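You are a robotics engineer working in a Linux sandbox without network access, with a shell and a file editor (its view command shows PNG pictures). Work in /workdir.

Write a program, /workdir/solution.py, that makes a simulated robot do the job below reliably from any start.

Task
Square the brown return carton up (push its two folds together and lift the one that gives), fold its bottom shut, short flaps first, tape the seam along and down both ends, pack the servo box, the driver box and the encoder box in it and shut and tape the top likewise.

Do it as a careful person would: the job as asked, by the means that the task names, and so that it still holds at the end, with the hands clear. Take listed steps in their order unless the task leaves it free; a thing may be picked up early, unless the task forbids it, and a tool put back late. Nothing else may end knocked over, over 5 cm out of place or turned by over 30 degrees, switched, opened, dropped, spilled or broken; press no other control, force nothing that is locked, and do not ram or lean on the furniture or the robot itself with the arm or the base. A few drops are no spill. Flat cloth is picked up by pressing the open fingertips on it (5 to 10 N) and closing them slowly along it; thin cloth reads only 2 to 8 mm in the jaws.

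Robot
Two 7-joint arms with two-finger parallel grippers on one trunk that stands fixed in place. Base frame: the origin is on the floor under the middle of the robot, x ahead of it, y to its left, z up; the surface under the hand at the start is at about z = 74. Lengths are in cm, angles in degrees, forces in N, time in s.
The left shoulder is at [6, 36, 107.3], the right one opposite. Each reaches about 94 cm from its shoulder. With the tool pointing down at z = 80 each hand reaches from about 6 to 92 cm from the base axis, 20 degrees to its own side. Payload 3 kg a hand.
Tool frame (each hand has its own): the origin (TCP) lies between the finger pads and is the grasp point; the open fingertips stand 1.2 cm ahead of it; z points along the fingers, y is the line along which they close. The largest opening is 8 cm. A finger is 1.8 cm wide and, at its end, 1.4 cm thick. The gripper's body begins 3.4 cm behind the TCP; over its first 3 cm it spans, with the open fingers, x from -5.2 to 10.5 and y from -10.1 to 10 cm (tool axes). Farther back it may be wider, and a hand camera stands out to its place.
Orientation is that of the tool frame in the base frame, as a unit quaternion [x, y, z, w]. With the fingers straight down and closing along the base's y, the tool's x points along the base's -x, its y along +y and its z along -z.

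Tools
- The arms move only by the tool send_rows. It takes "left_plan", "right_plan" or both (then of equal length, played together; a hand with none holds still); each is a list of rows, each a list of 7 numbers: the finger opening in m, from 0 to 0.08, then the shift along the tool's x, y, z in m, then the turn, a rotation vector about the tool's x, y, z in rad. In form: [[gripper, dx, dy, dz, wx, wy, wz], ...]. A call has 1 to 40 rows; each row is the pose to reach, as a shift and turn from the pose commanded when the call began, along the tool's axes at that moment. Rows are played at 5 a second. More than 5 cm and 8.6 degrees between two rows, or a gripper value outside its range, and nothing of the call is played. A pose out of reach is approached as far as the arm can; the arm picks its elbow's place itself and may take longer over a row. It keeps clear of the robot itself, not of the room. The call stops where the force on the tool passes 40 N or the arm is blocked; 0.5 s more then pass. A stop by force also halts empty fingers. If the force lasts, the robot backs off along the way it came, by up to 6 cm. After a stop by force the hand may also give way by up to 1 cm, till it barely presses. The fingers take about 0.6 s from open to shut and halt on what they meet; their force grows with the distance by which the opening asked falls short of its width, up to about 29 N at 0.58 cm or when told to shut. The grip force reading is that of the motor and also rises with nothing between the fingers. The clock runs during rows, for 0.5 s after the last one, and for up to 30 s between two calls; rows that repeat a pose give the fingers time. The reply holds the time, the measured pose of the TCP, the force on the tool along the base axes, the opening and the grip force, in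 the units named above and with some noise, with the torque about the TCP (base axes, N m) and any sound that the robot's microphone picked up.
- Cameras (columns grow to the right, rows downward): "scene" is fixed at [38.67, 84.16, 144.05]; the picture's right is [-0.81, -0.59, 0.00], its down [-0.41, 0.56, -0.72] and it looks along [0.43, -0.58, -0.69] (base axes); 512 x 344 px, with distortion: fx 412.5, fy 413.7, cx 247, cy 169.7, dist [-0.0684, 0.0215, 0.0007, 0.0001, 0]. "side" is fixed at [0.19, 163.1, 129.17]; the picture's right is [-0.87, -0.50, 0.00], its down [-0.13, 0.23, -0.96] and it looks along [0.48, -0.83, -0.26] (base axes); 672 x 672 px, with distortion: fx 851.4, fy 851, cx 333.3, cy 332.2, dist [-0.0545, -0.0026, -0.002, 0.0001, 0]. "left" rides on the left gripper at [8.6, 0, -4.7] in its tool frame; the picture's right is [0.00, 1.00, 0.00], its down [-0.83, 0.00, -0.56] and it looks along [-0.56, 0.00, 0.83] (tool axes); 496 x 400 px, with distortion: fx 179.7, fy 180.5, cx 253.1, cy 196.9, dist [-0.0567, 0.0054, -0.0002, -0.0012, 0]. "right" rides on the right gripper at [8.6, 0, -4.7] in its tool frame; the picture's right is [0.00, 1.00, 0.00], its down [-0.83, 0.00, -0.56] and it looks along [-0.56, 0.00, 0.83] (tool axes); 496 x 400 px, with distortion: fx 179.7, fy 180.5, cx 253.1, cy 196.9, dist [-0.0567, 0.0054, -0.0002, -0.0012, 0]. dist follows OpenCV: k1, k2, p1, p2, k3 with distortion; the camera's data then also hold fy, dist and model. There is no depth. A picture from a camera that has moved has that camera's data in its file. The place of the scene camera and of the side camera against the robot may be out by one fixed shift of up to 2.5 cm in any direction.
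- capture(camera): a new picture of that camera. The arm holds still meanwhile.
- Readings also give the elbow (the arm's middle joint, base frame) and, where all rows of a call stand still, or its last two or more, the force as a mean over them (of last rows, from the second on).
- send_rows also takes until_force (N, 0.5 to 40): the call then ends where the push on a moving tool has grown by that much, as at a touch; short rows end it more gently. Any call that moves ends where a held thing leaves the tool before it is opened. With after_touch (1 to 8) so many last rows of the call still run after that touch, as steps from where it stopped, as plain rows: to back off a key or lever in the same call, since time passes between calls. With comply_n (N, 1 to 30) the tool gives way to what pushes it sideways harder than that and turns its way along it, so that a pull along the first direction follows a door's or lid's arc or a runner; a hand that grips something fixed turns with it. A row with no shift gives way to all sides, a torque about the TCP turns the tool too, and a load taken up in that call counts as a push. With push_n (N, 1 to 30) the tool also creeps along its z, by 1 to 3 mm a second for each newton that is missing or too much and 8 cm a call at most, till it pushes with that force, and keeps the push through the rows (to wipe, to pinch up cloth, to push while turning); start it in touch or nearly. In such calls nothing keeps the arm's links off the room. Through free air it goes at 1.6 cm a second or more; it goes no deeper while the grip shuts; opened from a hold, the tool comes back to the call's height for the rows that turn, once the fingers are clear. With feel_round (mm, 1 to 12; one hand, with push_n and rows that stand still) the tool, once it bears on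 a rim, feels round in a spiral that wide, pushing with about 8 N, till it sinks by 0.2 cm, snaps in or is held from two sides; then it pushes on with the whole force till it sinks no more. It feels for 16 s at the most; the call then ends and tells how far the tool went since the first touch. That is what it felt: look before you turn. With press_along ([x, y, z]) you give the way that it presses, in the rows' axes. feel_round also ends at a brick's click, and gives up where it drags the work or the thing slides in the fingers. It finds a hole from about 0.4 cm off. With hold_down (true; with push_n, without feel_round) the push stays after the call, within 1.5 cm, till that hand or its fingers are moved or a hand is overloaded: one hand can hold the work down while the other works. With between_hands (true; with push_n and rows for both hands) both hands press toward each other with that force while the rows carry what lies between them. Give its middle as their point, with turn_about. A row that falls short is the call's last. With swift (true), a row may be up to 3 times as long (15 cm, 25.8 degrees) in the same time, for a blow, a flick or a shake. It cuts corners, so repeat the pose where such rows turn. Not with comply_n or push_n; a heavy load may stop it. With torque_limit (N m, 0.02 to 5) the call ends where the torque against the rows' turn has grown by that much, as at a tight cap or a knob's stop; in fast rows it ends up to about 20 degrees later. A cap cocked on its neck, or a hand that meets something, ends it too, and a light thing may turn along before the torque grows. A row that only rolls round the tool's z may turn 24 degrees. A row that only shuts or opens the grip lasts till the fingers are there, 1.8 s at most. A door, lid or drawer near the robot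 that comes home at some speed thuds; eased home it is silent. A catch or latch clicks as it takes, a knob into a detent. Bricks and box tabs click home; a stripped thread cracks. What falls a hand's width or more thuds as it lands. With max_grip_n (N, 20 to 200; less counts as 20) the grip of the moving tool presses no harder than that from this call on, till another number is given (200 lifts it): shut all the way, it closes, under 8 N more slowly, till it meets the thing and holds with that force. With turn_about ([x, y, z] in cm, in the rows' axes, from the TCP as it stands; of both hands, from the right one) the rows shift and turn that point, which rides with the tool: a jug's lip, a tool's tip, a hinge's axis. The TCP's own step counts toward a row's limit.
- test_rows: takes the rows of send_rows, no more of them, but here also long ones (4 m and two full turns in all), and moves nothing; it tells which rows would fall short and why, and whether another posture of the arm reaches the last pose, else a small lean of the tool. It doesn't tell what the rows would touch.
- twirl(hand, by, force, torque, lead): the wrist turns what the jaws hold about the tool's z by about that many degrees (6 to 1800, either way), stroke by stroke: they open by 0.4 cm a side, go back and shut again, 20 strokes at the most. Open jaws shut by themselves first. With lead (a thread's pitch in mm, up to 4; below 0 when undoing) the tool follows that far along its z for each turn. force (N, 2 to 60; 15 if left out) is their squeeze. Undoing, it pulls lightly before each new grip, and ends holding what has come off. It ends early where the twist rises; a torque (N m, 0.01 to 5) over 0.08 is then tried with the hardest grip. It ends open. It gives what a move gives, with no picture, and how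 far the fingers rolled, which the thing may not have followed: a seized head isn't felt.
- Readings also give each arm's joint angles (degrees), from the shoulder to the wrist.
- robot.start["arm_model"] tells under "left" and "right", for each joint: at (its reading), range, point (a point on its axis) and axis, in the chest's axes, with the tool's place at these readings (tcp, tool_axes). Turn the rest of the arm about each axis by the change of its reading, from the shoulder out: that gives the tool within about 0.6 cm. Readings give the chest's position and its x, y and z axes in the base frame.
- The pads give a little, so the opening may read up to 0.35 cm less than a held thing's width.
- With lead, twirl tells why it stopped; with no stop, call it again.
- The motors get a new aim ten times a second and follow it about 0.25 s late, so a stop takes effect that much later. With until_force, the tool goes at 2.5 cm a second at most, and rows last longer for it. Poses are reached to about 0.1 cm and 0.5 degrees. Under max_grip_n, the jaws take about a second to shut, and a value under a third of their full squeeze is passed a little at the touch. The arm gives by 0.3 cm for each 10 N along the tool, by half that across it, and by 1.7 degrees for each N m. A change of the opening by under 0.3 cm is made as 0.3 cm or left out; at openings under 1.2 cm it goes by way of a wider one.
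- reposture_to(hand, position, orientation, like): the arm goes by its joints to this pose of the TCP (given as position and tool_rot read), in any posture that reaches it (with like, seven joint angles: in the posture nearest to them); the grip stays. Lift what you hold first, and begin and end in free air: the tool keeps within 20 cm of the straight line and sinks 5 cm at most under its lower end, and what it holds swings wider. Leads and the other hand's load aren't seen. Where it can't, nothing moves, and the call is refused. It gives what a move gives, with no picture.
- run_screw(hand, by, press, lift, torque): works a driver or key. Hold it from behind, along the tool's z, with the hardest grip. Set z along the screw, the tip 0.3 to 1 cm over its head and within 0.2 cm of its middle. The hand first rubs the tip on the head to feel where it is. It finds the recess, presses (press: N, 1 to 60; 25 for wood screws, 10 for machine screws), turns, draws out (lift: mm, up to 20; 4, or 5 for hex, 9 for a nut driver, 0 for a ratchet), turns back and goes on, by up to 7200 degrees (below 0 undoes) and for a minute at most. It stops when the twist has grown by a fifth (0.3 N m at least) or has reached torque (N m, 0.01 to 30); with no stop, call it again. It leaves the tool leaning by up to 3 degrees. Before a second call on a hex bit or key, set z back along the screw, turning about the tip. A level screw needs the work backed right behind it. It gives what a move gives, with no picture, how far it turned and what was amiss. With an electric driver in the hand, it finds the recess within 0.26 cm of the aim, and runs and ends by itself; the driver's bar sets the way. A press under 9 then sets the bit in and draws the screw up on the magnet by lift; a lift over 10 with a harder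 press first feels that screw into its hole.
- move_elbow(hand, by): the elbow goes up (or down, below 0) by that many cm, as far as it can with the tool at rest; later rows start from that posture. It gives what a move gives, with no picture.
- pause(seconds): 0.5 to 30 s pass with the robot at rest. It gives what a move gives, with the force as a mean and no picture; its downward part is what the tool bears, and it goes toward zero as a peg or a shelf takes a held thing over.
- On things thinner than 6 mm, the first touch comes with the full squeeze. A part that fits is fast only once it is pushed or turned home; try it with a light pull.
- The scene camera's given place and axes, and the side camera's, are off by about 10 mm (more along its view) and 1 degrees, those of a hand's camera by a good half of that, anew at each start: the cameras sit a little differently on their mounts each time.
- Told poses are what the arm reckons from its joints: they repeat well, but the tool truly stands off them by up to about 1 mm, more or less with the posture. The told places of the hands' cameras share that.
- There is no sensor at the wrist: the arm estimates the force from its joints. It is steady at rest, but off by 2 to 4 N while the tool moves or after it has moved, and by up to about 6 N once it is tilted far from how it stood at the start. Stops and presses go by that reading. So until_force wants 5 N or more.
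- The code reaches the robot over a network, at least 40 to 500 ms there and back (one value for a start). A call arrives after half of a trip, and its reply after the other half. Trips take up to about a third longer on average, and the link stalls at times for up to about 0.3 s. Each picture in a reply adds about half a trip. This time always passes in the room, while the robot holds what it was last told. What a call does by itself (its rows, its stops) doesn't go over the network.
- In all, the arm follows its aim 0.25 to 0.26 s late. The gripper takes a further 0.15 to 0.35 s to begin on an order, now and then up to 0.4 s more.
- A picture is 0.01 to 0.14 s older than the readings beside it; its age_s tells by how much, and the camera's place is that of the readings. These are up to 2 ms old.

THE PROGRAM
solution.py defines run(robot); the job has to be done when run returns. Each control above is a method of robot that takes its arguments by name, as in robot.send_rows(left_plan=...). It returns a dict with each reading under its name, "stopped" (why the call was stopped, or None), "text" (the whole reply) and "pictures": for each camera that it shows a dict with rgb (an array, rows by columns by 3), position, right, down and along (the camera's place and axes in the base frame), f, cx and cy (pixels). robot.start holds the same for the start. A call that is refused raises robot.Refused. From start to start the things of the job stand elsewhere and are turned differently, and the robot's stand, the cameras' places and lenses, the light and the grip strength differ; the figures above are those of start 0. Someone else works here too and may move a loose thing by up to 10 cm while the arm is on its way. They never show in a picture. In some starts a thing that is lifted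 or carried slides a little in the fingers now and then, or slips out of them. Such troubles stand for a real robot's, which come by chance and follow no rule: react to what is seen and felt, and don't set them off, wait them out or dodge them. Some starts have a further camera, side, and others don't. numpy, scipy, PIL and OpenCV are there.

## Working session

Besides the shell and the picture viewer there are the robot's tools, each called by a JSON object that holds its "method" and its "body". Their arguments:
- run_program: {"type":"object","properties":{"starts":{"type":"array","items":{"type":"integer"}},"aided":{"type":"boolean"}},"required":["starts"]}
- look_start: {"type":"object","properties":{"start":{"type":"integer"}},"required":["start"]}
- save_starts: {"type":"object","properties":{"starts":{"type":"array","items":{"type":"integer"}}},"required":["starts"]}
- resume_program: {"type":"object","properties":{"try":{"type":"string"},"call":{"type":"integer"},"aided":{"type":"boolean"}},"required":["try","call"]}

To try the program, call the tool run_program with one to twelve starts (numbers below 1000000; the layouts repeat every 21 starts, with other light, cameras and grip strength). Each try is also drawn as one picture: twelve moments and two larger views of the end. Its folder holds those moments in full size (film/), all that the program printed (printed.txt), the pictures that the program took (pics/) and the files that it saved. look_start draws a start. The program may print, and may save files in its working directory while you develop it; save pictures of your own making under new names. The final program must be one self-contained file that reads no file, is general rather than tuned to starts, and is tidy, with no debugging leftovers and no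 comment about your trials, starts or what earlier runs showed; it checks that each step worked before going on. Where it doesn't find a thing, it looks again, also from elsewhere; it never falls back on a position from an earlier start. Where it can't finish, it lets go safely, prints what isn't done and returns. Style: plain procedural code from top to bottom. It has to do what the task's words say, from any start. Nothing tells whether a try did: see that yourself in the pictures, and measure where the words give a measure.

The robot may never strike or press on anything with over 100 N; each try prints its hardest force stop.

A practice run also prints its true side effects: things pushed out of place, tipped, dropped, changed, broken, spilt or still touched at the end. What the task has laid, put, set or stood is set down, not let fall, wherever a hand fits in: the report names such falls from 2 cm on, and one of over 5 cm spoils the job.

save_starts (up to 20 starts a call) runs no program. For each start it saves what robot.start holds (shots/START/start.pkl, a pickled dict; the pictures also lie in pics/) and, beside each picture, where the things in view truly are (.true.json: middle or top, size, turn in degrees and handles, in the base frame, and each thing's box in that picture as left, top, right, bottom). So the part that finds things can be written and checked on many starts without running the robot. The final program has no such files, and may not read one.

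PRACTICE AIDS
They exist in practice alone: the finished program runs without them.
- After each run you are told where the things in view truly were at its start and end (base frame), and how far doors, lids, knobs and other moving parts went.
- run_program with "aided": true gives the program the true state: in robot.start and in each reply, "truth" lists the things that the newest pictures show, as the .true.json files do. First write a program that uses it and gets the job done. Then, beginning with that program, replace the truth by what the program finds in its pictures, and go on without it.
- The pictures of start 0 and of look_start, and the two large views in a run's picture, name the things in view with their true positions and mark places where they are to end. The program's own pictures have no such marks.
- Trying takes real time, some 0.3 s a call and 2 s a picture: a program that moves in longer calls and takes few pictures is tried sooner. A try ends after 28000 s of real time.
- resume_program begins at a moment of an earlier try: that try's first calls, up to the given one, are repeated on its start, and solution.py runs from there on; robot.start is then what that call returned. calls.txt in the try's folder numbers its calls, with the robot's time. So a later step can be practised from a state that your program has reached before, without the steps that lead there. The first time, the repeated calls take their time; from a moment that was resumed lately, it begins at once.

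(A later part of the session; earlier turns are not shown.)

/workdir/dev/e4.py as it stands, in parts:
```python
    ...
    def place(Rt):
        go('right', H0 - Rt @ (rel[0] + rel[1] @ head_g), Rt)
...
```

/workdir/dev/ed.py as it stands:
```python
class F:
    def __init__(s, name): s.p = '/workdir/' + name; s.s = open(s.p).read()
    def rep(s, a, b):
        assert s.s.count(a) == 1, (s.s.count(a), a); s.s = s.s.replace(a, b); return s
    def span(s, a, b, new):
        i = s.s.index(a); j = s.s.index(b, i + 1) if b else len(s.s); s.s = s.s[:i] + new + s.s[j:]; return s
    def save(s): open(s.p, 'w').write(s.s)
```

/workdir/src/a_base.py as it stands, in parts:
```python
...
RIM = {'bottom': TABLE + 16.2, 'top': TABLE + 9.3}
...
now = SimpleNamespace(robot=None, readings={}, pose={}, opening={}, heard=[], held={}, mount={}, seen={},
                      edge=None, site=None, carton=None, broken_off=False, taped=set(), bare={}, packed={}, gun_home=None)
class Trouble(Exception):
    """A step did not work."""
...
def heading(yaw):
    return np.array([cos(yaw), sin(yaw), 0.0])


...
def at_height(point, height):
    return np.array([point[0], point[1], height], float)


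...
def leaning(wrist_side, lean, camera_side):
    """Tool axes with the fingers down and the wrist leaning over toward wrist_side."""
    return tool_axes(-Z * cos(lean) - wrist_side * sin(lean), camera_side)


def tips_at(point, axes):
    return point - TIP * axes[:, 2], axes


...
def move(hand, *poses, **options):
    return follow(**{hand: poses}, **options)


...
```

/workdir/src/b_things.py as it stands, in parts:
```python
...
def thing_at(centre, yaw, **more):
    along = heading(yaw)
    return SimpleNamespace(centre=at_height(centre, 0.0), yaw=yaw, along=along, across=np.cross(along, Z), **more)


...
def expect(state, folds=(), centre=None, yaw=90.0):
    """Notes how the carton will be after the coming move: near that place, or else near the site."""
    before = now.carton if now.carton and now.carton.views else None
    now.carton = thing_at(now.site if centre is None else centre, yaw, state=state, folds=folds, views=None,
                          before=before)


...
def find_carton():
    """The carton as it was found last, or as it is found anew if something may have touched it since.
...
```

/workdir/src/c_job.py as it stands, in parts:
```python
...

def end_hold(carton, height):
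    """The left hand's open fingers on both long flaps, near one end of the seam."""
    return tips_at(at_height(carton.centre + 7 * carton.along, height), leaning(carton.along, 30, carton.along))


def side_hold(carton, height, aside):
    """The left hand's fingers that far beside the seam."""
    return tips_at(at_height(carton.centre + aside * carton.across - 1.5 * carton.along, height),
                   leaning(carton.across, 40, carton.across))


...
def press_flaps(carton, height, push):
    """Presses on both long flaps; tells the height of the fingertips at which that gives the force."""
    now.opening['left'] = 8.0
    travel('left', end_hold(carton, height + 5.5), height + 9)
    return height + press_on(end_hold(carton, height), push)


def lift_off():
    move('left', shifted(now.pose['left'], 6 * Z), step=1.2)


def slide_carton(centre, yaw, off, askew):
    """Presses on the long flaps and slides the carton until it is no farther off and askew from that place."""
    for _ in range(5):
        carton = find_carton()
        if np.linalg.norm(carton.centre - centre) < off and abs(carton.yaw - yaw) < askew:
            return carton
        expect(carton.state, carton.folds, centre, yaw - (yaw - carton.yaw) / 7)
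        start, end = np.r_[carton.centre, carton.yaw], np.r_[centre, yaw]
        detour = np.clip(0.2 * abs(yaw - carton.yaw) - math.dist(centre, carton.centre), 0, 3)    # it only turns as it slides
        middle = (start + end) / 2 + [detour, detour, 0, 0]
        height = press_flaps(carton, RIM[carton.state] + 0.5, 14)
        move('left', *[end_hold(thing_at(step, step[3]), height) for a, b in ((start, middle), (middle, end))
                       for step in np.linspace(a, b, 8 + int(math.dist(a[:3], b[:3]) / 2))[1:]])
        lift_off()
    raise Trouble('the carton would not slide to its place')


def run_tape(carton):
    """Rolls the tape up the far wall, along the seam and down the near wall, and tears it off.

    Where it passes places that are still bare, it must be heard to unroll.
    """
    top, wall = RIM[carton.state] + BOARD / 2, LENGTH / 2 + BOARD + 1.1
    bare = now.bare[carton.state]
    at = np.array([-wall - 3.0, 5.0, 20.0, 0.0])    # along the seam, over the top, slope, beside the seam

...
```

{"method": "resume_program", "body": {"try": "065_start12", "call": 356, "aided": true}}

```text
start 12: the program ran to its end; ended at 1203 s after 105 calls; force stops 0; side effects: none; picture: runs/066_start12/film.png
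truly, at the start (base frame, cm): brown return carton middle [70.3, 35.0, 74.2], turned -80.0 degrees; servo box middle [67.3, 52.8, 76.1], turned -96.0 degrees; brown return carton inside top [66.4, 34.3, 81.3], turned -80.0 degrees; driver box middle [88.2, 55.9, 75.5], turned 1.0 degrees; encoder box middle [63.0, -19.5, 75.7], turned -36.0 degrees; red tape gun middle [76.9, 0.1, 76.9], turned 12.0 degrees; brown return carton right bottom flap middle [65.5, 16.9, 74.4], turned to -0.0 degrees (shut 90.0, open 0.0); brown return carton back bottom flap middle [64.6, 19.8, 75.1], turned to 0.0 degrees (shut 90.0, open 0.0); brown return carton right wall middle [73.1, 18.2, 74.4], turned to 2.0 degrees (shut 90.0, open 0.0); brown return carton left bottom flap middle [62.1, 36.7, 74.8], turned to 0.0 degrees (shut 90.0, open 0.0); brown return carton back wall middle [72.6, 21.2, 75.1], turned to 178.0 degrees (shut 90.0, open 0.0); brown return carton right top flap middle [80.8, 19.5, 74.4], turned to -0.0 degrees (shut 90.0, open 0.0); brown return carton front bottom flap middle [62.2, 33.6, 74.2], turned to 0.0 degrees (shut 90.0, open 0.0); brown return carton back top flap middle [80.6, 22.6, 75.1], turned to 0.0 degrees (shut 90.0, open 0.0); brown return carton left wall middle [69.8, 38.0, 74.8], turned to 2.0 degrees (shut 90.0, open 0.0)
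truly, at the end (base frame, cm): brown return carton middle [70.8, 21.9, 78.7], turned -92.0 degrees; servo box middle [64.7, 28.6, 76.8], turned -2.0 degrees; brown return carton inside top [63.6, 22.2, 74.8], turned -92.0 degrees; driver box middle [64.0, 16.1, 76.2], turned 177.0 degrees; encoder box middle [64.2, 21.2, 76.2], turned 177.0 degrees; brown return carton left top flap middle [63.9, 28.8, 82.9], turned to 89.9 degrees (shut 90.0, open 0.0); brown return carton left wall middle [64.0, 32.3, 78.7], turned to 89.8 degrees (shut 90.0, open 0.0); brown return carton back top flap middle [60.0, 22.3, 83.3], turned to 90.2 degrees (shut 90.0, open 0.0); brown return carton front top flap middle [67.2, 22.1, 83.3], turned to 90.3 degrees (shut 90.0, open 0.0); brown return carton back wall middle [56.4, 22.4, 78.7], turned to 90.2 degrees (shut 90.0, open 0.0); brown return carton left bottom flap middle [63.9, 28.8, 74.5], turned to 89.7 degrees (shut 90.0, open 0.0); brown return carton right top flap middle [63.3, 15.6, 82.9], turned to 89.9 degrees (shut 90.0, open 0.0); brown return carton back bottom flap middle [60.0, 22.3, 74.2], turned to 90.0 degrees (shut 90.0, open 0.0); brown return carton front bottom flap middle [67.2, 22.1, 74.2], turned to 90.0 degrees (shut 90.0, open 0.0); brown return carton right wall middle [63.2, 12.0, 78.7], turned to 89.8 degrees (shut 90.0, open 0.0); red tape gun middle [76.8, 0.1, 76.9], turned 12.0 degrees
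truly, parts that move: brown return carton right bottom flap turns from 90 (shut) to 0 (open) degrees: -0 at the start, -0 to 156.4 on the way, 89.7 at the end; brown return carton back bottom flap turns from 90 (shut) to 0 (open) degrees: 0 at the start, 0 to 90.2 on the way, 90 at the end; brown return carton right wall turns from 90 (shut) to 0 (open) degrees: 2 at the start, 2 to 135 on the way, 89.8 at the end; brown return carton left bottom flap turns from 90 (shut) to 0 (open) degrees: 0 at the start, 0 to 158.9 on the way, 89.7 at the end; brown return carton back wall turns from 90 (shut) to 0 (open) degrees: 178 at the start, 45 to 178 on the way, 90.2 at the end; brown return carton right top flap turns from 90 (shut) to 0 (open) degrees: -0 at the start, -135.3 to 125.4 on the way, 89.9 at the end; brown return carton front bottom flap turns from 90 (shut) to 0 (open) degrees: 0 at the start, 0 to 90 on the way, 90 at the end; brown return carton back top flap turns from 90 (shut) to 0 (open) degrees: 0 at the start, -99.6 to 90.3 on the way, 90.2 at the end
```

```bash
cd /workdir && grep -E "^   (carton|tape|found)|slide_carton|press_on|limit|>>" runs/066_start12/log.txt | sed -e 's/\[[a-z]*_[^]]*\]//g' | cut -c1-135; grep -E "^[0-9]+ roll" runs/066_start12/log.txt | sed -E 's/.*\| *//; s/\[[a-z]*_[^]]*\]//g' | tr '\n' ';' | cut -c1-900
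```

```text
   carton top [64.33 17.01] 92 sh-0 s0.63 [ 89 100  30  27] err [0.3  0.08] -0.1 true [85, 85, 28, 35]
   found tape gun [80.71 -7.38] 0 s0.89 err [0.01 0.12] 0.3
372 press_on:1287 L64.1,24.6,85.5 F-1,-1,15 q-19,29,26 | bt=81 ft=79 lt=89 rb=90 rt=89 sw16.5,-0.2  
373 slide_carton:1317 L58.4,-0.5,85.3 F-1,6,10 q82,41,-40 | C67.3,3.4,78.7_y-22_t90 bt=84 ft=83    sw17.1,-0.2  
   carton top [64.77 -3.2 ] 158 sh-0 s0.69 [ 89 116  37  41] err [0.23 0.06] -0.1 true [86, 86, 39, 41]
380 press_on:1287 L57.7,-0.3,85.6 F1,1,13 | bt=80 ft=80 lt=89 rb=90 rt=89  
381 press_on:1291 | bt=82 ft=81  
382 press_on:1291 L57.7,-0.4,85.3 F-1,2,14 | bt=84 ft=84  
383 press_on:1291 | bt=86 ft=86  
384 slide_carton:1317 L58.6,-0.5,85.0 F-1,4,12 q75,38,-34 | C67.4,3.9,78.7_y-19_t90 bt=89 ft=89 lt=90 rt=90     
   carton top [65.28 -2.71] 161 sh-0 s0.67 [93 85 48 46] err [0.19 0.18] -0.4 true [86, 86, 45, 45]
391 press_on:1287 L58.3,-0.2,85.4 F-1,3,12 q60,32,-21 | bt=83 ft=81 lt=89 rb=90 rt=89  
392 press_on:1291 | bt=84 ft=83  
393 press_on:1291 L58.3,-0.2,85.2 F-0,2,13 q60,32,-21 | bt=87 ft=86 rt=90  
394 press_on:1291 | bt=89 ft=88 lt=90  
395 slide_carton:1317 L58.9,-0.4,85.0 F0,6,13 q71,37,-32 | C67.4,4.5,78.7_y-15_t90 bt=90 ft=89     
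   carton top [65.84 -2.28] 165 sh-0 s0.66 [94 87 47 48] err [0.15 0.2 ] -0.7 true [87, 87, 47, 47]
402 press_on:1287 L58.4,-0.4,85.3 F1,3,13 q62,33,-25 | bt=83 ft=83 lt=89 rb=90 rt=89 sw17.1,-0.2  
403 press_on:1291 | bt=85 ft=85  
421 press_on:1287 L67.5,-1.4,84.9 F-6,3,13 q-11,57,45 | lb=90 sw17.2,0.0  
   carton top [66.36 -2.51] 167 sh-1 s0.62 [] err [ 0.15 -0.11] 0.3 true [90, 90, 90, 90]
436 press_on:1287 L59.0,-0.8,85.0 F-1,2,6 | rb=90  
437 press_on:1291 |  sw17.9,-0.0  
438 press_on:1291 L59.0,-0.8,85.0 F-2,4,12 |   
439 press_on:1291 |   
440 press_on:1291 L59.0,-0.8,85.0 F-3,5,18 | sw17.9,0.0  
441 slide_carton:1317 L63.8,29.5,84.9 F-3,-4,20 q-67,68,71 | C70.8,21.8,78.7_y-92_t90     
   carton top [63.74 22.05] 88 sh1 s0.58 [] err [ 0.12 -0.08] -0.3 true [90, 90, 90, 90]
   found tape gun [76.86  0.11] 13 s0.87 err [0.06 0.01] 0.8
   tape 52 55 72 71 69 64 64 72 74 76 76 76 73 70
sw17.3,-0.2  ;sw17.6,-0.2 rip ;sw17.3,-0.2 rip snap rip ;sw17.4,-0.1 rip ;sw17.7,-0.1  ;sw17.5,-0.1  ;bt=90 ft=90 lt=90 rt=90 sw17.8,-0.1 rip ;sw17.7,-0.0 rip ;sw17.2,-0.1 rip ;sw17.3,-0.1 rip rip ;sw17.7,-0.1 rip ;sw17.3,0.0  ;sw17.2,-0.1  ;C67.8,4.6,78.7_y-13_t90 lw=90    sw18.0,-0.0 rip rip ;sw17.8,-0.0 snap rip ; sw18.0,-0.1 snap ;sw17.5,-0.1  ;
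```

View /workdir/runs/066_start12/film.png

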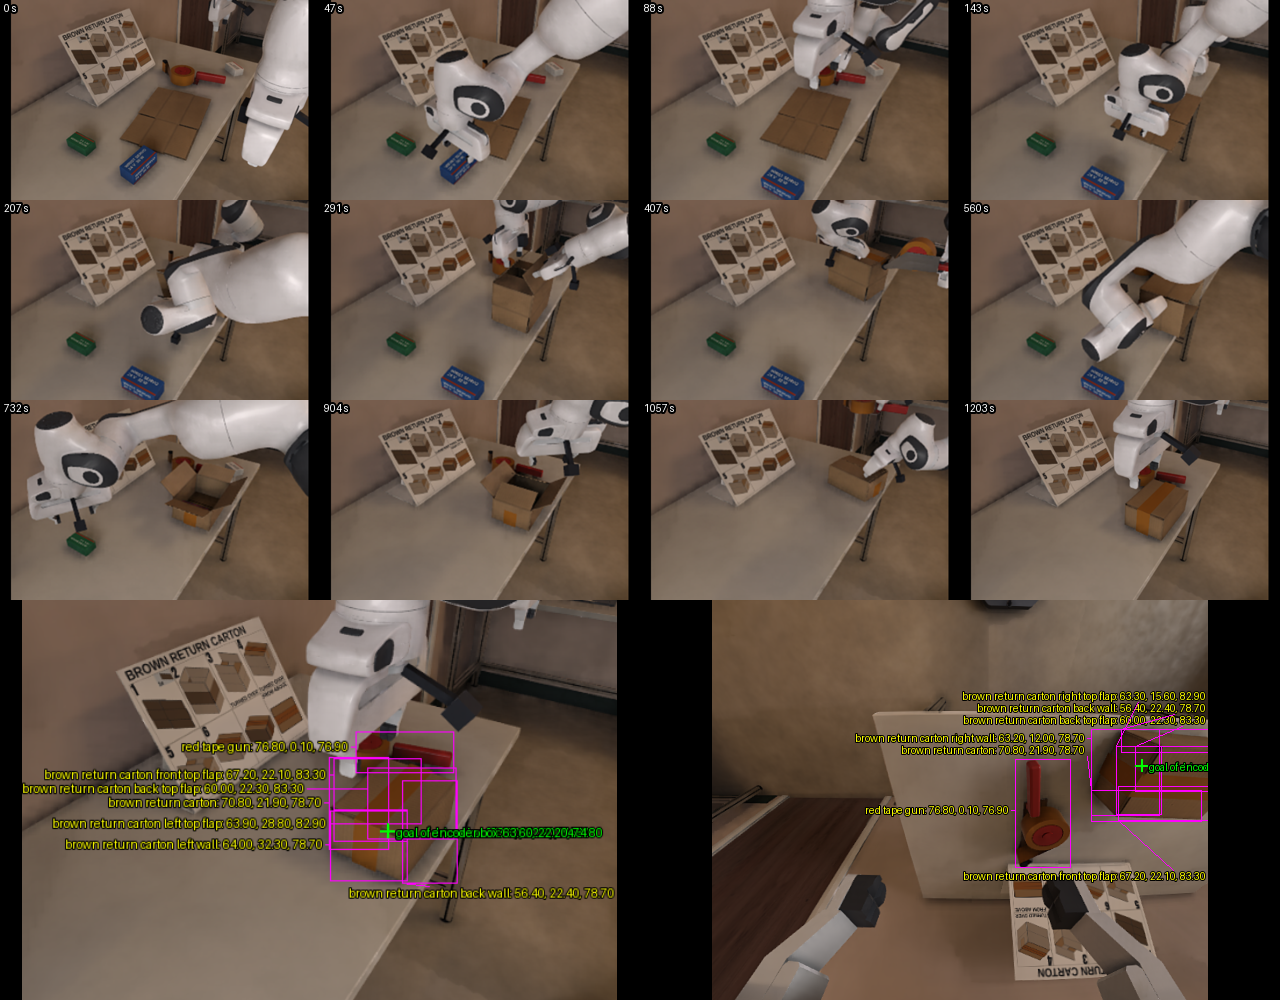

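```bash
cd /workdir && python - <<'E'
exec(open('/workdir/dev/ed.py').read())
f=F('src/c_job.py')
f.span('def end_hold(','def side_hold(','''def end_hold(carton, height, twist=0.0):
    """The left hand's open fingers on both long flaps, near one end of the seam."""
    wrist_side = heading(carton.yaw + twist)
    return tips_at(at_height(carton.centre + 7 * carton.along, height), leaning(wrist_side, 30, wrist_side))


''')
f.span('def slide_carton(','def run_tape(','''def slide_carton(centre, yaw, off, askew):
    """Presses on the long flaps and slides the carton until it is no farther off and askew from that place.

    It turns only while it slides, and it lags behind the hand's turn, the more while the flaps are loose.
    """
    for _ in range(5):
        carton = find_carton()
        turn = yaw - carton.yaw
        if np.linalg.norm(carton.centre - centre) < off and abs(turn) < askew:
            return carton
        expect(carton.state, carton.folds, centre, yaw)
        lag = np.sign(turn) * (2 if carton.state in now.taped else 10)
        detour = np.clip(0.2 * abs(turn) - math.dist(centre, carton.centre), 0, 3)
        start, end = np.r_[carton.centre, carton.yaw, 0], np.r_[centre, yaw, lag]
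        middle = (start + end) / 2 + [detour, detour, 0, 0, 0]
        height = press_flaps(carton, RIM[carton.state] + 0.4, 13)
        move('left', *[end_hold(thing_at(step, step[3]), height, step[4]) for a, b in ((start, middle), (middle, end))
                       for step in np.linspace(a, b, 8 + int(math.dist(a[:3], b[:3]) / 2))[1:]])
        lift_off()
    raise Trouble('the carton would not slide to its place')


''').save()
E
dev/go 0 99 - 4
```

```text
(no output)
```

{"method": "run_program", "body": {"starts": [13,14,15,16,17,18], "aided": true}}

```text
start 13: the program ran to its end; ended at 417 s after 163 calls; force stops 0; side effects: none; picture: runs/067_start13/film.png
truly, at the start (base frame, cm): brown return carton middle [72.4, 36.8, 74.2], turned -90.0 degrees; servo box middle [77.0, 56.5, 76.1], turned 119.0 degrees; brown return carton inside top [68.4, 36.7, 81.3], turned -90.0 degrees; driver box middle [72.5, 72.7, 75.5], turned 87.0 degrees; encoder box middle [76.8, -21.0, 75.7], turned -41.0 degrees; brown return carton right bottom flap middle [64.7, 19.7, 74.4], turned to -0.0 degrees (shut 90.0, open 0.0); red tape gun middle [78.9, 4.1, 76.9], turned 2.0 degrees; brown return carton back bottom flap middle [64.3, 22.7, 75.1], turned to 0.0 degrees (shut 90.0, open 0.0); brown return carton right wall middle [72.5, 19.7, 74.4], turned to 2.0 degrees (shut 90.0, open 0.0); brown return carton back wall middle [72.4, 22.8, 75.1], turned to 178.0 degrees (shut 90.0, open 0.0); brown return carton right top flap middle [80.2, 19.8, 74.4], turned to -0.0 degrees (shut 90.0, open 0.0); brown return carton left bottom flap middle [64.6, 39.7, 74.8], turned to 0.0 degrees (shut 90.0, open 0.0); brown return carton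 back top flap middle [80.6, 22.8, 75.1], turned to 0.0 degrees (shut 90.0, open 0.0); brown return carton front bottom flap middle [64.2, 36.7, 74.2], turned to 0.0 degrees (shut 90.0, open 0.0); brown return carton left wall middle [72.3, 39.8, 74.8], turned to 2.0 degrees (shut 90.0, open 0.0)
truly, at the end (base frame, cm): brown return carton middle [66.6, 17.4, 85.6], turned -91.0 degrees; servo box middle [77.0, 56.5, 76.1], turned 119.0 degrees; brown return carton inside top [73.8, 17.3, 89.6], turned -91.0 degrees; driver box middle [72.5, 72.7, 75.5], turned 87.0 degrees; encoder box middle [76.8, -21.0, 75.7], turned -41.0 degrees; brown return carton left bottom flap middle [73.8, 23.7, 90.0], turned to 86.8 degrees (shut 90.0, open 0.0); brown return carton left wall middle [74.0, 27.2, 85.6], turned to 87.8 degrees (shut 90.0, open 0.0); brown return carton front bottom flap middle [67.8, 17.4, 93.6], turned to 18.8 degrees (shut 90.0, open 0.0); brown return carton right wall middle [73.7, 6.8, 85.6], turned to 87.8 degrees (shut 90.0, open 0.0); brown return carton right bottom flap middle [73.8, 10.4, 89.9], turned to 88.3 degrees (shut 90.0, open 0.0); brown return carton left top flap middle [74.0, 27.2, 77.9], turned to 0.0 degrees (shut 90.0, open 0.0); brown return carton back bottom flap middle [78.4, 16.7, 92.6], turned to 47.2 degrees (shut 90.0, open 0.0); brown return carton front top flap middle [66.6, 17.4, 77.5], turned to -0.7 degrees (shut 90.0, open 0.0); brown return carton right top flap middle [73.6, 6.8, 77.9], turned to -0.0 degrees (shut 90.0, open 0.0); brown return carton back wall middle [81.0, 16.7, 85.6], turned to 92.2 degrees (shut 90.0, open 0.0); red tape gun middle [85.4, -7.5, 76.9], turned 0.0 degrees
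truly, parts that move: brown return carton right bottom flap turns from 90 (shut) to 0 (open) degrees: -0 at the start, -0 to 160.2 on the way, 88.3 at the end; brown return carton back bottom flap turns from 90 (shut) to 0 (open) degrees: 0 at the start, 0 to 86.8 on the way, 47.2 at the end; brown return carton right wall turns from 90 (shut) to 0 (open) degrees: 2 at the start, 2 to 135 on the way, 87.8 at the end; brown return carton back wall turns from 90 (shut) to 0 (open) degrees: 178 at the start, 45 to 178 on the way, 92.2 at the end; brown return carton right top flap turns from 90 (shut) to 0 (open) degrees: -0 at the start, -0 to -0 on the way, -0 at the end; brown return carton left bottom flap turns from 90 (shut) to 0 (open) degrees: 0 at the start, 0 to 152.1 on the way, 86.8 at the end; brown return carton back top flap turns from 90 (shut) to 0 (open) degrees: 0 at the start, 0 to 7.2 on the way, 1.4 at the end; brown return carton front bottom flap turns from 90 (shut) to 0 (open) degrees: 0 at the start, 0 to 41.9 on the way, 18.8 at the end
TROUBLE 7 136 the long flaps did not stay in
TROUBLE 7 147 the long flaps did not stay in
TROUBLE 7 158 the long flaps did not stay in
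TROUBLE 7 161 the left hand fell short of its place

start 14: the program ran to its end; ended at 572 s after 229 calls; force stops 0; side effects: pk gun is still touched; picture: runs/067_start14/film.png
truly, at the start (base frame, cm): brown return carton middle [74.4, 26.5, 74.2], turned -102.0 degrees; servo box middle [82.9, 61.6, 76.1], turned 24.0 degrees; brown return carton inside top [70.5, 27.3, 81.3], turned -102.0 degrees; driver box middle [77.1, 45.1, 75.5], turned 27.0 degrees; encoder box middle [81.8, -26.1, 75.7], turned -163.0 degrees; brown return carton right bottom flap middle [63.4, 11.4, 74.4], turned to -0.0 degrees (shut 90.0, open 0.0); brown return carton back bottom flap middle [63.6, 14.4, 75.1], turned to 0.0 degrees (shut 90.0, open 0.0); brown return carton back wall middle [71.6, 12.8, 75.1], turned to 178.0 degrees (shut 90.0, open 0.0); brown return carton left bottom flap middle [67.4, 31.0, 74.8], turned to 0.0 degrees (shut 90.0, open 0.0); brown return carton front bottom flap middle [66.5, 28.1, 74.2], turned to 0.0 degrees (shut 90.0, open 0.0)
truly, at the end (base frame, cm): brown return carton middle [66.9, -8.4, 85.6], turned -8.0 degrees; servo box middle [82.9, 61.6, 76.1], turned 24.0 degrees; brown return carton inside top [67.8, -1.3, 89.6], turned -8.0 degrees; driver box middle [67.2, 58.0, 75.5], turned 0.0 degrees; encoder box middle [81.8, -26.1, 75.7], turned -163.0 degrees; red tape gun middle [72.2, -22.3, 102.5], turned 0.0 degrees; brown return carton front bottom flap middle [67.2, -5.8, 92.6], turned to 46.8 degrees (shut 90.0, open 0.0); brown return carton right bottom flap middle [74.5, -2.1, 90.0], turned to 87.3 degrees (shut 90.0, open 0.0); brown return carton left bottom flap middle [61.4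, -0.5, 90.0], turned to 87.2 degrees (shut 90.0, open 0.0); brown return carton back bottom flap middle [68.6, 3.2, 92.6], turned to 48.1 degrees (shut 90.0, open 0.0); brown return carton front top flap middle [66.9, -8.1, 77.5], turned to 4.8 degrees (shut 90.0, open 0.0); brown return carton left wall middle [57.8, 0.1, 85.6], turned to 89.0 degrees (shut 90.0, open 0.0); brown return carton back wall middle [69.0, 5.8, 85.6], turned to 91.0 degrees (shut 90.0, open 0.0); brown return carton left top flap middle [57.8, 0.1, 77.9], turned to 0.0 degrees (shut 90.0, open 0.0); brown return carton back top flap middle [69.0, 5.8, 77.5], turned to 0.8 degrees (shut 90.0, open 0.0)
truly, parts that move: brown return carton right bottom flap turns from 90 (shut) to 0 (open) degrees: -0 at the start, -0 to 154.4 on the way, 87.3 at the end; brown return carton back bottom flap turns from 90 (shut) to 0 (open) degrees: 0 at the start, 0 to 82.5 on the way, 48.1 at the end; brown return carton back wall turns from 90 (shut) to 0 (open) degrees: 178 at the start, 45 to 178 on the way, 91 at the end; brown return carton left bottom flap turns from 90 (shut) to 0 (open) degrees: 0 at the start, 0 to 162 on the way, 87.2 at the end; brown return carton front bottom flap turns from 90 (shut) to 0 (open) degrees: 0 at the start, 0 to 81.6 on the way, 46.8 at the end; brown return carton left wall turns from 90 (shut) to 0 (open) degrees: 2 at the start, 2 to 135 on the way, 89 at the end; brown return carton left top flap turns from 90 (shut) to 0 (open) degrees: 0 at the start, 0 to 0 on the way, 0 at the end; brown return carton back top flap turns from 90 (shut) to 0 (open) degrees: 0 at the start, -2.3 to 2.3 on the way, 0.8 at the end
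TROUBLE 8 158 the tape did not unroll
TROUBLE 8 181 the tape did not unroll
TROUBLE 8 203 the tape did not unroll
TROUBLE 8 225 the tape did not unroll

start 15: the program ran to its end; ended at 903 s after 380 calls; force stops 0; side effects: pk gun is still touched; picture: runs/067_start15/film.png
truly, at the start (base frame, cm): brown return carton middle [72.3, 36.0, 74.2], turned -90.0 degrees; servo box middle [62.4, 60.4, 76.1], turned -167.0 degrees; brown return carton inside top [68.3, 36.0, 81.3], turned -90.0 degrees; driver box middle [81.2, 57.5, 75.5], turned 130.0 degrees; encoder box middle [63.4, -12.8, 75.7], turned -80.0 degrees; red tape gun middle [75.2, 2.4, 76.9], turned 2.0 degrees; brown return carton right bottom flap middle [64.6, 19.0, 74.4], turned to -0.0 degrees (shut 90.0, open 0.0); brown return carton back bottom flap middle [64.2, 22.0, 75.1], turned to 0.0 degrees (shut 90.0, open 0.0); brown return carton back wall middle [72.3, 22.0, 75.1], turned to 178.0 degrees (shut 90.0, open 0.0); brown return carton left bottom flap middle [64.6, 39.0, 74.8], turned to 0.0 degrees (shut 90.0, open 0.0); brown return carton front bottom flap middle [64.2, 36.0, 74.2], turned to 0.0 degrees (shut 90.0, open 0.0); brown return carton back top flap middle [80.4, 22.0, 75.1], turned to 0.0 degrees (shut 90.0, open 0.0); brown return carton left wall middle [72.3, 39.0, 74.8], turned to 2.0 degrees (shut 90.0, open 0.0)
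truly, at the end (base frame, cm): brown return carton middle [55.7, 4.7, 85.6], turned -90.0 degrees; servo box middle [62.4, 60.4, 76.1], turned -167.0 degrees; brown return carton inside top [62.9, 4.7, 89.6], turned -90.0 degrees; driver box middle [81.2, 57.5, 75.5], turned 130.0 degrees; encoder box middle [60.4, -18.5, 75.7], turned 0.0 degrees; red tape gun middle [70.4, -22.2, 103.8], turned 0.0 degrees; brown return carton right wall middle [63.0, -5.5, 85.6], turned to 89.8 degrees (shut 90.0, open 0.0); brown return carton right bottom flap middle [63.0, -1.9, 89.8], turned to 89.7 degrees (shut 90.0, open 0.0); brown return carton back bottom flap middle [66.5, 4.7, 90.2], turned to 90.0 degrees (shut 90.0, open 0.0); brown return carton right top flap middle [63.0, -5.5, 77.9], turned to 0.0 degrees (shut 90.0, open 0.0); brown return carton front bottom flap middle [59.3, 4.7, 90.2], turned to 90.1 degrees (shut 90.0, open 0.0); brown return carton back wall middle [70.1, 4.7, 85.6], turned to 90.2 degrees (shut 90.0, open 0.0); brown return carton left wall middle [62.9, 14.9, 85.6], turned to 89.8 degrees (shut 90.0, open 0.0); brown return carton left bottom flap middle [62.9, 11.3, 89.8], turned to 89.7 degrees (shut 90.0, open 0.0); brown return carton back top flap middle [69.7, 4.7, 77.5], turned to 6.4 degrees (shut 90.0, open 0.0); brown return carton front top flap middle [55.7, 4.7, 77.5], turned to -0.1 degrees (shut 90.0, open 0.0)
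truly, parts that move: brown return carton right bottom flap turns from 90 (shut) to 0 (open) degrees: -0 at the start, -0 to 153.3 on the way, 89.7 at the end; brown return carton back bottom flap turns from 90 (shut) to 0 (open) degrees: 0 at the start, 0 to 90.1 on the way, 90 at the end; brown return carton back wall turns from 90 (shut) to 0 (open) degrees: 178 at the start, 45 to 178 on the way, 90.2 at the end; brown return carton left bottom flap turns from 90 (shut) to 0 (open) degrees: 0 at the start, 0 to 163.2 on the way, 89.7 at the end; brown return carton front bottom flap turns from 90 (shut) to 0 (open) degrees: 0 at the start, 0 to 90.1 on the way, 90.1 at the end; brown return carton back top flap turns from 90 (shut) to 0 (open) degrees: 0 at the start, -2.9 to 7.7 on the way, 6.4 at the end; brown return carton left wall turns from 90 (shut) to 0 (open) degrees: 2 at the start, 2 to 135 on the way, 89.8 at the end; brown return carton left top flap turns from 90 (shut) to 0 (open) degrees: 0 at the start, 0 to 1.2 on the way, 1 at the end
TROUBLE 8 244 the carton would not slide to its place
TROUBLE 8 330 the carton would not slide to its place
TROUBLE 8 366 the carton was not found
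TROUBLE 8 376 the left hand fell short of its place

start 16: the program ran to its end; ended at 754 s after 335 calls; force stops 0; side effects: pk gun is still touched; picture: runs/067_start16/film.png
truly, at the start (base frame, cm): brown return carton middle [75.5, 30.0, 74.2], turned -121.0 degrees; servo box middle [69.2, 50.2, 76.1], turned -92.0 degrees; brown return carton inside top [72.2, 32.1, 81.3], turned -121.0 degrees; driver box middle [85.0, 48.6, 75.5], turned -164.0 degrees; encoder box middle [64.6, -15.6, 75.7], turned -53.0 degrees; brown return carton right bottom flap middle [60.1, 19.5, 74.4], turned to -0.0 degrees (shut 90.0, open 0.0); brown return carton right wall middle [66.7, 15.5, 74.4], turned to 2.0 degrees (shut 90.0, open 0.0); brown return carton back bottom flap middle [61.3, 22.3, 75.1], turned to 0.0 degrees (shut 90.0, open 0.0); brown return carton back wall middle [68.2, 18.1, 75.1], turned to 178.0 degrees (shut 90.0, open 0.0); brown return carton back top flap middle [75.2, 13.8, 75.1], turned to 0.0 degrees (shut 90.0, open 0.0); red tape gun middle [76.6, 0.0, 76.9], turned 3.0 degrees; brown return carton front bottom flap middle [68.6, 34.3, 74.2], turned to 0.0 degrees (shut 90.0, open 0.0); brown return carton left bottom flap middle [70.5, 36.6, 74.8], turned to 0.0 degrees (shut 90.0, open 0.0); brown return carton left wall middle [77.1, 32.6, 74.8], turned to 2.0 degrees (shut 90.0, open 0.0); brown return carton front top flap middle [82.5, 25.8, 74.2], turned to 0.0 degrees (shut 90.0, open 0.0)
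truly, at the end (base frame, cm): brown return carton middle [56.2, 4.3, 85.6], turned -90.0 degrees; servo box middle [62.6, 57.4, 76.1], turned -173.0 degrees; brown return carton inside top [63.4, 4.3, 89.6], turned -90.0 degrees; driver box middle [85.0, 48.6, 75.5], turned -164.0 degrees; encoder box middle [60.3, -18.5, 75.7], turned 0.0 degrees; red tape gun middle [70.3, -22.2, 103.8], turned 0.0 degrees; brown return carton right wall middle [63.4, -5.9, 85.6], turned to 89.8 degrees (shut 90.0, open 0.0); brown return carton right bottom flap middle [63.4, -2.3, 89.8], turned to 90.0 degrees (shut 90.0, open 0.0); brown return carton back bottom flap middle [67.0, 4.3, 90.2], turned to 90.3 degrees (shut 90.0, open 0.0); brown return carton front bottom flap middle [59.8, 4.3, 90.2], turned to 90.3 degrees (shut 90.0, open 0.0); brown return carton back wall middle [70.6, 4.3, 85.6], turned to 90.2 degrees (shut 90.0, open 0.0); brown return carton left bottom flap middle [63.3, 10.9, 89.8], turned to 90.0 degrees (shut 90.0, open 0.0); brown return carton left wall middle [63.3, 14.5, 85.6], turned to 89.8 degrees (shut 90.0, open 0.0); brown return carton back top flap middle [70.1, 4.3, 77.5], turned to 6.9 degrees (shut 90.0, open 0.0); brown return carton front top flap middle [56.2, 4.3, 77.5], turned to 0.5 degrees (shut 90.0, open 0.0); brown return carton left top flap middle [63.3, 14.4, 77.9], turned to 1.0 degrees (shut 90.0, open 0.0)
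truly, parts that move: brown return carton right bottom flap turns from 90 (shut) to 0 (open) degrees: -0 at the start, -0 to 153.6 on the way, 90 at the end; brown return carton right wall turns from 90 (shut) to 0 (open) degrees: 2 at the start, 2 to 135 on the way, 89.8 at the end; brown return carton back bottom flap turns from 90 (shut) to 0 (open) degrees: 0 at the start, 0 to 90.3 on the way, 90.3 at the end; brown return carton back wall turns from 90 (shut) to 0 (open) degrees: 178 at the start, 45 to 178 on the way, 90.2 at the end; brown return carton back top flap turns from 90 (shut) to 0 (open) degrees: 0 at the start, -3 to 8.1 on the way, 6.9 at the end; brown return carton front bottom flap turns from 90 (shut) to 0 (open) degrees: 0 at the start, 0 to 90.3 on the way, 90.3 at the end; brown return carton left bottom flap turns from 90 (shut) to 0 (open) degrees: 0 at the start, 0 to 158.9 on the way, 90 at the end; brown return carton left wall turns from 90 (shut) to 0 (open) degrees: 2 at the start, 2 to 135 on the way, 89.8 at the end
TROUBLE 1 30 stopped in row 22 (left hand): the held thing left the tool; the commanded pose is now the measured one
TROUBLE 8 275 the carton would not slide to its place
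TROUBLE 8 285 the left hand fell short of its place
TROUBLE 8 321 the carton was not found
TROUBLE 8 331 the left hand fell short of its place

start 17: the program ran to its end; ended at 1135 s after 479 calls; force stops 1, the hardest at 40 N; side effects: pk gun is still touched; picture: runs/067_start17/film.png
truly, at the start (base frame, cm): brown return carton middle [70.8, 38.4, 74.2], turned -112.0 degrees; servo box middle [61.6, 70.7, 76.1], turned 102.0 degrees; brown return carton inside top [67.1, 39.9, 81.3], turned -112.0 degrees; driver box middle [83.3, 67.5, 75.5], turned 32.0 degrees; encoder box middle [63.0, -22.4, 75.7], turned -22.0 degrees; red tape gun middle [74.4, 5.4, 76.9], turned 3.0 degrees; brown return carton right wall middle [64.5, 22.6, 74.4], turned to 2.0 degrees (shut 90.0, open 0.0); brown return carton back wall middle [65.6, 25.4, 75.1], turned to 178.0 degrees (shut 90.0, open 0.0); brown return carton back top flap middle [73.2, 22.4, 75.1], turned to 0.0 degrees (shut 90.0, open 0.0); brown return carton right bottom flap middle [57.3, 25.5, 74.4], turned to -0.0 degrees (shut 90.0, open 0.0); brown return carton left bottom flap middle [64.7, 44.1, 74.8], turned to 0.0 degrees (shut 90.0, open 0.0); brown return carton front bottom flap middle [63.2, 41.4, 74.2], turned to 0.0 degrees (shut 90.0, open 0.0); brown return carton back bottom flap middle [58.1, 28.4, 75.1], turned to 0.0 degrees (shut 90.0, open 0.0)
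truly, at the end (base frame, cm): brown return carton middle [56.2, 4.7, 85.6], turned -89.0 degrees; servo box middle [61.6, 70.7, 76.1], turned 102.0 degrees; brown return carton inside top [63.3, 4.8, 89.6], turned -89.0 degrees; driver box middle [83.3, 67.5, 75.5], turned 32.0 degrees; encoder box middle [63.0, -22.4, 75.7], turned -22.0 degrees; red tape gun middle [70.4, -22.3, 103.8], turned 0.0 degrees; brown return carton right wall middle [63.5, -5.4, 85.6], turned to 89.6 degrees (shut 90.0, open 0.0); brown return carton right bottom flap middle [63.5, -1.8, 89.8], turned to 89.9 degrees (shut 90.0, open 0.0); brown return carton back bottom flap middle [67.0, 4.8, 90.2], turned to 90.2 degrees (shut 90.0, open 0.0); brown return carton right top flap middle [63.4, -5.4, 77.9], turned to 0.0 degrees (shut 90.0, open 0.0); brown return carton front bottom flap middle [59.7, 4.8, 90.2], turned to 90.3 degrees (shut 90.0, open 0.0); brown return carton back wall middle [70.5, 4.8, 85.6], turned to 90.4 degrees (shut 90.0, open 0.0); brown return carton left wall middle [63.2, 15.0, 85.6], turned to 89.5 degrees (shut 90.0, open 0.0); brown return carton left bottom flap middle [63.3, 11.4, 89.8], turned to 90.0 degrees (shut 90.0, open 0.0); brown return carton back top flap middle [70.1, 4.8, 77.5], turned to 6.7 degrees (shut 90.0, open 0.0); brown return carton front top flap middle [56.2, 4.7, 77.5], turned to 0.5 degrees (shut 90.0, open 0.0)
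truly, parts that move: brown return carton right wall turns from 90 (shut) to 0 (open) degrees: 2 at the start, 2 to 135 on the way, 89.6 at the end; brown return carton back wall turns from 90 (shut) to 0 (open) degrees: 178 at the start, 45 to 178 on the way, 90.4 at the end; brown return carton back top flap turns from 90 (shut) to 0 (open) degrees: 0 at the start, -2.1 to 8 on the way, 6.7 at the end; brown return carton right bottom flap turns from 90 (shut) to 0 (open) degrees: -0 at the start, -0 to 153.7 on the way, 89.9 at the end; brown return carton left bottom flap turns from 90 (shut) to 0 (open) degrees: 0 at the start, 0 to 166.3 on the way, 90 at the end; brown return carton front bottom flap turns from 90 (shut) to 0 (open) degrees: 0 at the start, 0 to 90.4 on the way, 90.3 at the end; brown return carton back bottom flap turns from 90 (shut) to 0 (open) degrees: 0 at the start, 0 to 90.3 on the way, 90.2 at the end; brown return carton left wall turns from 90 (shut) to 0 (open) degrees: 2 at the start, 2 to 135 on the way, 89.5 at the end
TROUBLE 7 103 stopped in row 11 (left hand): the force on the tool passed its limit at 40 N (the readings are from after the stop); th
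TROUBLE 8 238 the carton would not slide to its place
TROUBLE 8 316 the carton would not slide to its place
TROUBLE 8 396 the carton would not slide to its place
TROUBLE 8 474 the carton was not found

start 18: the program ran to its end; ended at 1034 s after 438 calls; force stops 0; side effects: pk gun is still touched; picture: runs/067_start18/film.png
truly, at the start (base frame, cm): brown return carton middle [72.3, 36.0, 74.2], turned -90.0 degrees; servo box middle [71.1, 73.2, 76.1], turned -125.0 degrees; brown return carton inside top [68.3, 36.0, 81.3], turned -90.0 degrees; driver box middle [70.1, 57.4, 75.5], turned 20.0 degrees; encoder box middle [64.6, -15.7, 75.7], turned -48.0 degrees; brown return carton left bottom flap middle [64.5, 39.0, 74.8], turned to 0.0 degrees (shut 90.0, open 0.0); brown return carton right bottom flap middle [64.5, 19.0, 74.4], turned to -0.0 degrees (shut 90.0, open 0.0); brown return carton back bottom flap middle [64.2, 22.0, 75.1], turned to 0.0 degrees (shut 90.0, open 0.0); brown return carton front bottom flap middle [64.2, 36.0, 74.2], turned to 0.0 degrees (shut 90.0, open 0.0); brown return carton left wall middle [72.3, 39.0, 74.8], turned to 2.0 degrees (shut 90.0, open 0.0); red tape gun middle [75.2, 2.4, 76.9], turned 2.0 degrees; brown return carton back wall middle [72.3, 22.0, 75.1], turned to 178.0 degrees (shut 90.0, open 0.0); brown return carton left top flap middle [80.0, 39.0, 74.8], turned to 0.0 degrees (shut 90.0, open 0.0)
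truly, at the end (base frame, cm): brown return carton middle [55.7, 4.5, 85.6], turned -90.0 degrees; servo box middle [71.1, 73.2, 76.1], turned -125.0 degrees; brown return carton inside top [62.8, 4.5, 89.6], turned -90.0 degrees; driver box middle [70.1, 57.4, 75.5], turned 20.0 degrees; encoder box middle [60.3, -18.5, 75.7], turned 0.0 degrees; red tape gun middle [70.5, -22.3, 104.0], turned 0.0 degrees; brown return carton right wall middle [62.9, -5.7, 85.6], turned to 89.6 degrees (shut 90.0, open 0.0); brown return carton right bottom flap middle [62.9, -2.1, 89.8], turned to 89.9 degrees (shut 90.0, open 0.0); brown return carton back bottom flap middle [66.5, 4.5, 90.2], turned to 90.2 degrees (shut 90.0, open 0.0); brown return carton right top flap middle [62.8, -5.7, 77.9], turned to 0.0 degrees (shut 90.0, open 0.0); brown return carton front bottom flap middle [59.2, 4.5, 90.2], turned to 90.2 degrees (shut 90.0, open 0.0); brown return carton back wall middle [70.0, 4.5, 85.6], turned to 90.4 degrees (shut 90.0, open 0.0); brown return carton left wall middle [62.8, 14.7, 85.6], turned to 89.6 degrees (shut 90.0, open 0.0); brown return carton left bottom flap middle [62.8, 11.1, 89.8], turned to 89.9 degrees (shut 90.0, open 0.0); brown return carton back top flap middle [69.6, 4.5, 77.5], turned to 5.9 degrees (shut 90.0, open 0.0); brown return carton front top flap middle [55.6, 4.5, 77.5], turned to -0.4 degrees (shut 90.0, open 0.0)
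truly, parts that move: brown return carton left bottom flap turns from 90 (shut) to 0 (open) degrees: 0 at the start, 0 to 158.6 on the way, 89.9 at the end; brown return carton right bottom flap turns from 90 (shut) to 0 (open) degrees: -0 at the start, -0 to 155.5 on the way, 89.9 at the end; brown return carton back bottom flap turns from 90 (shut) to 0 (open) degrees: 0 at the start, 0 to 90.4 on the way, 90.2 at the end; brown return carton front bottom flap turns from 90 (shut) to 0 (open) degrees: 0 at the start, 0 to 90.2 on the way, 90.2 at the end; brown return carton left wall turns from 90 (shut) to 0 (open) degrees: 2 at the start, 2 to 135 on the way, 89.6 at the end; brown return carton back wall turns from 90 (shut) to 0 (open) degrees: 178 at the start, 45 to 178 on the way, 90.4 at the end; brown return carton left top flap turns from 90 (shut) to 0 (open) degrees: 0 at the start, 0 to 1.3 on the way, 1 at the end; brown return carton front top flap turns from 90 (shut) to 0 (open) degrees: 0 at the start, -1.3 to 8.6 on the way, -0.4 at the end
TROUBLE 8 244 the carton would not slide to its place
TROUBLE 8 322 the carton would not slide to its place
TROUBLE 8 397 the carton was not found
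TROUBLE 8 433 the carton was not found
```

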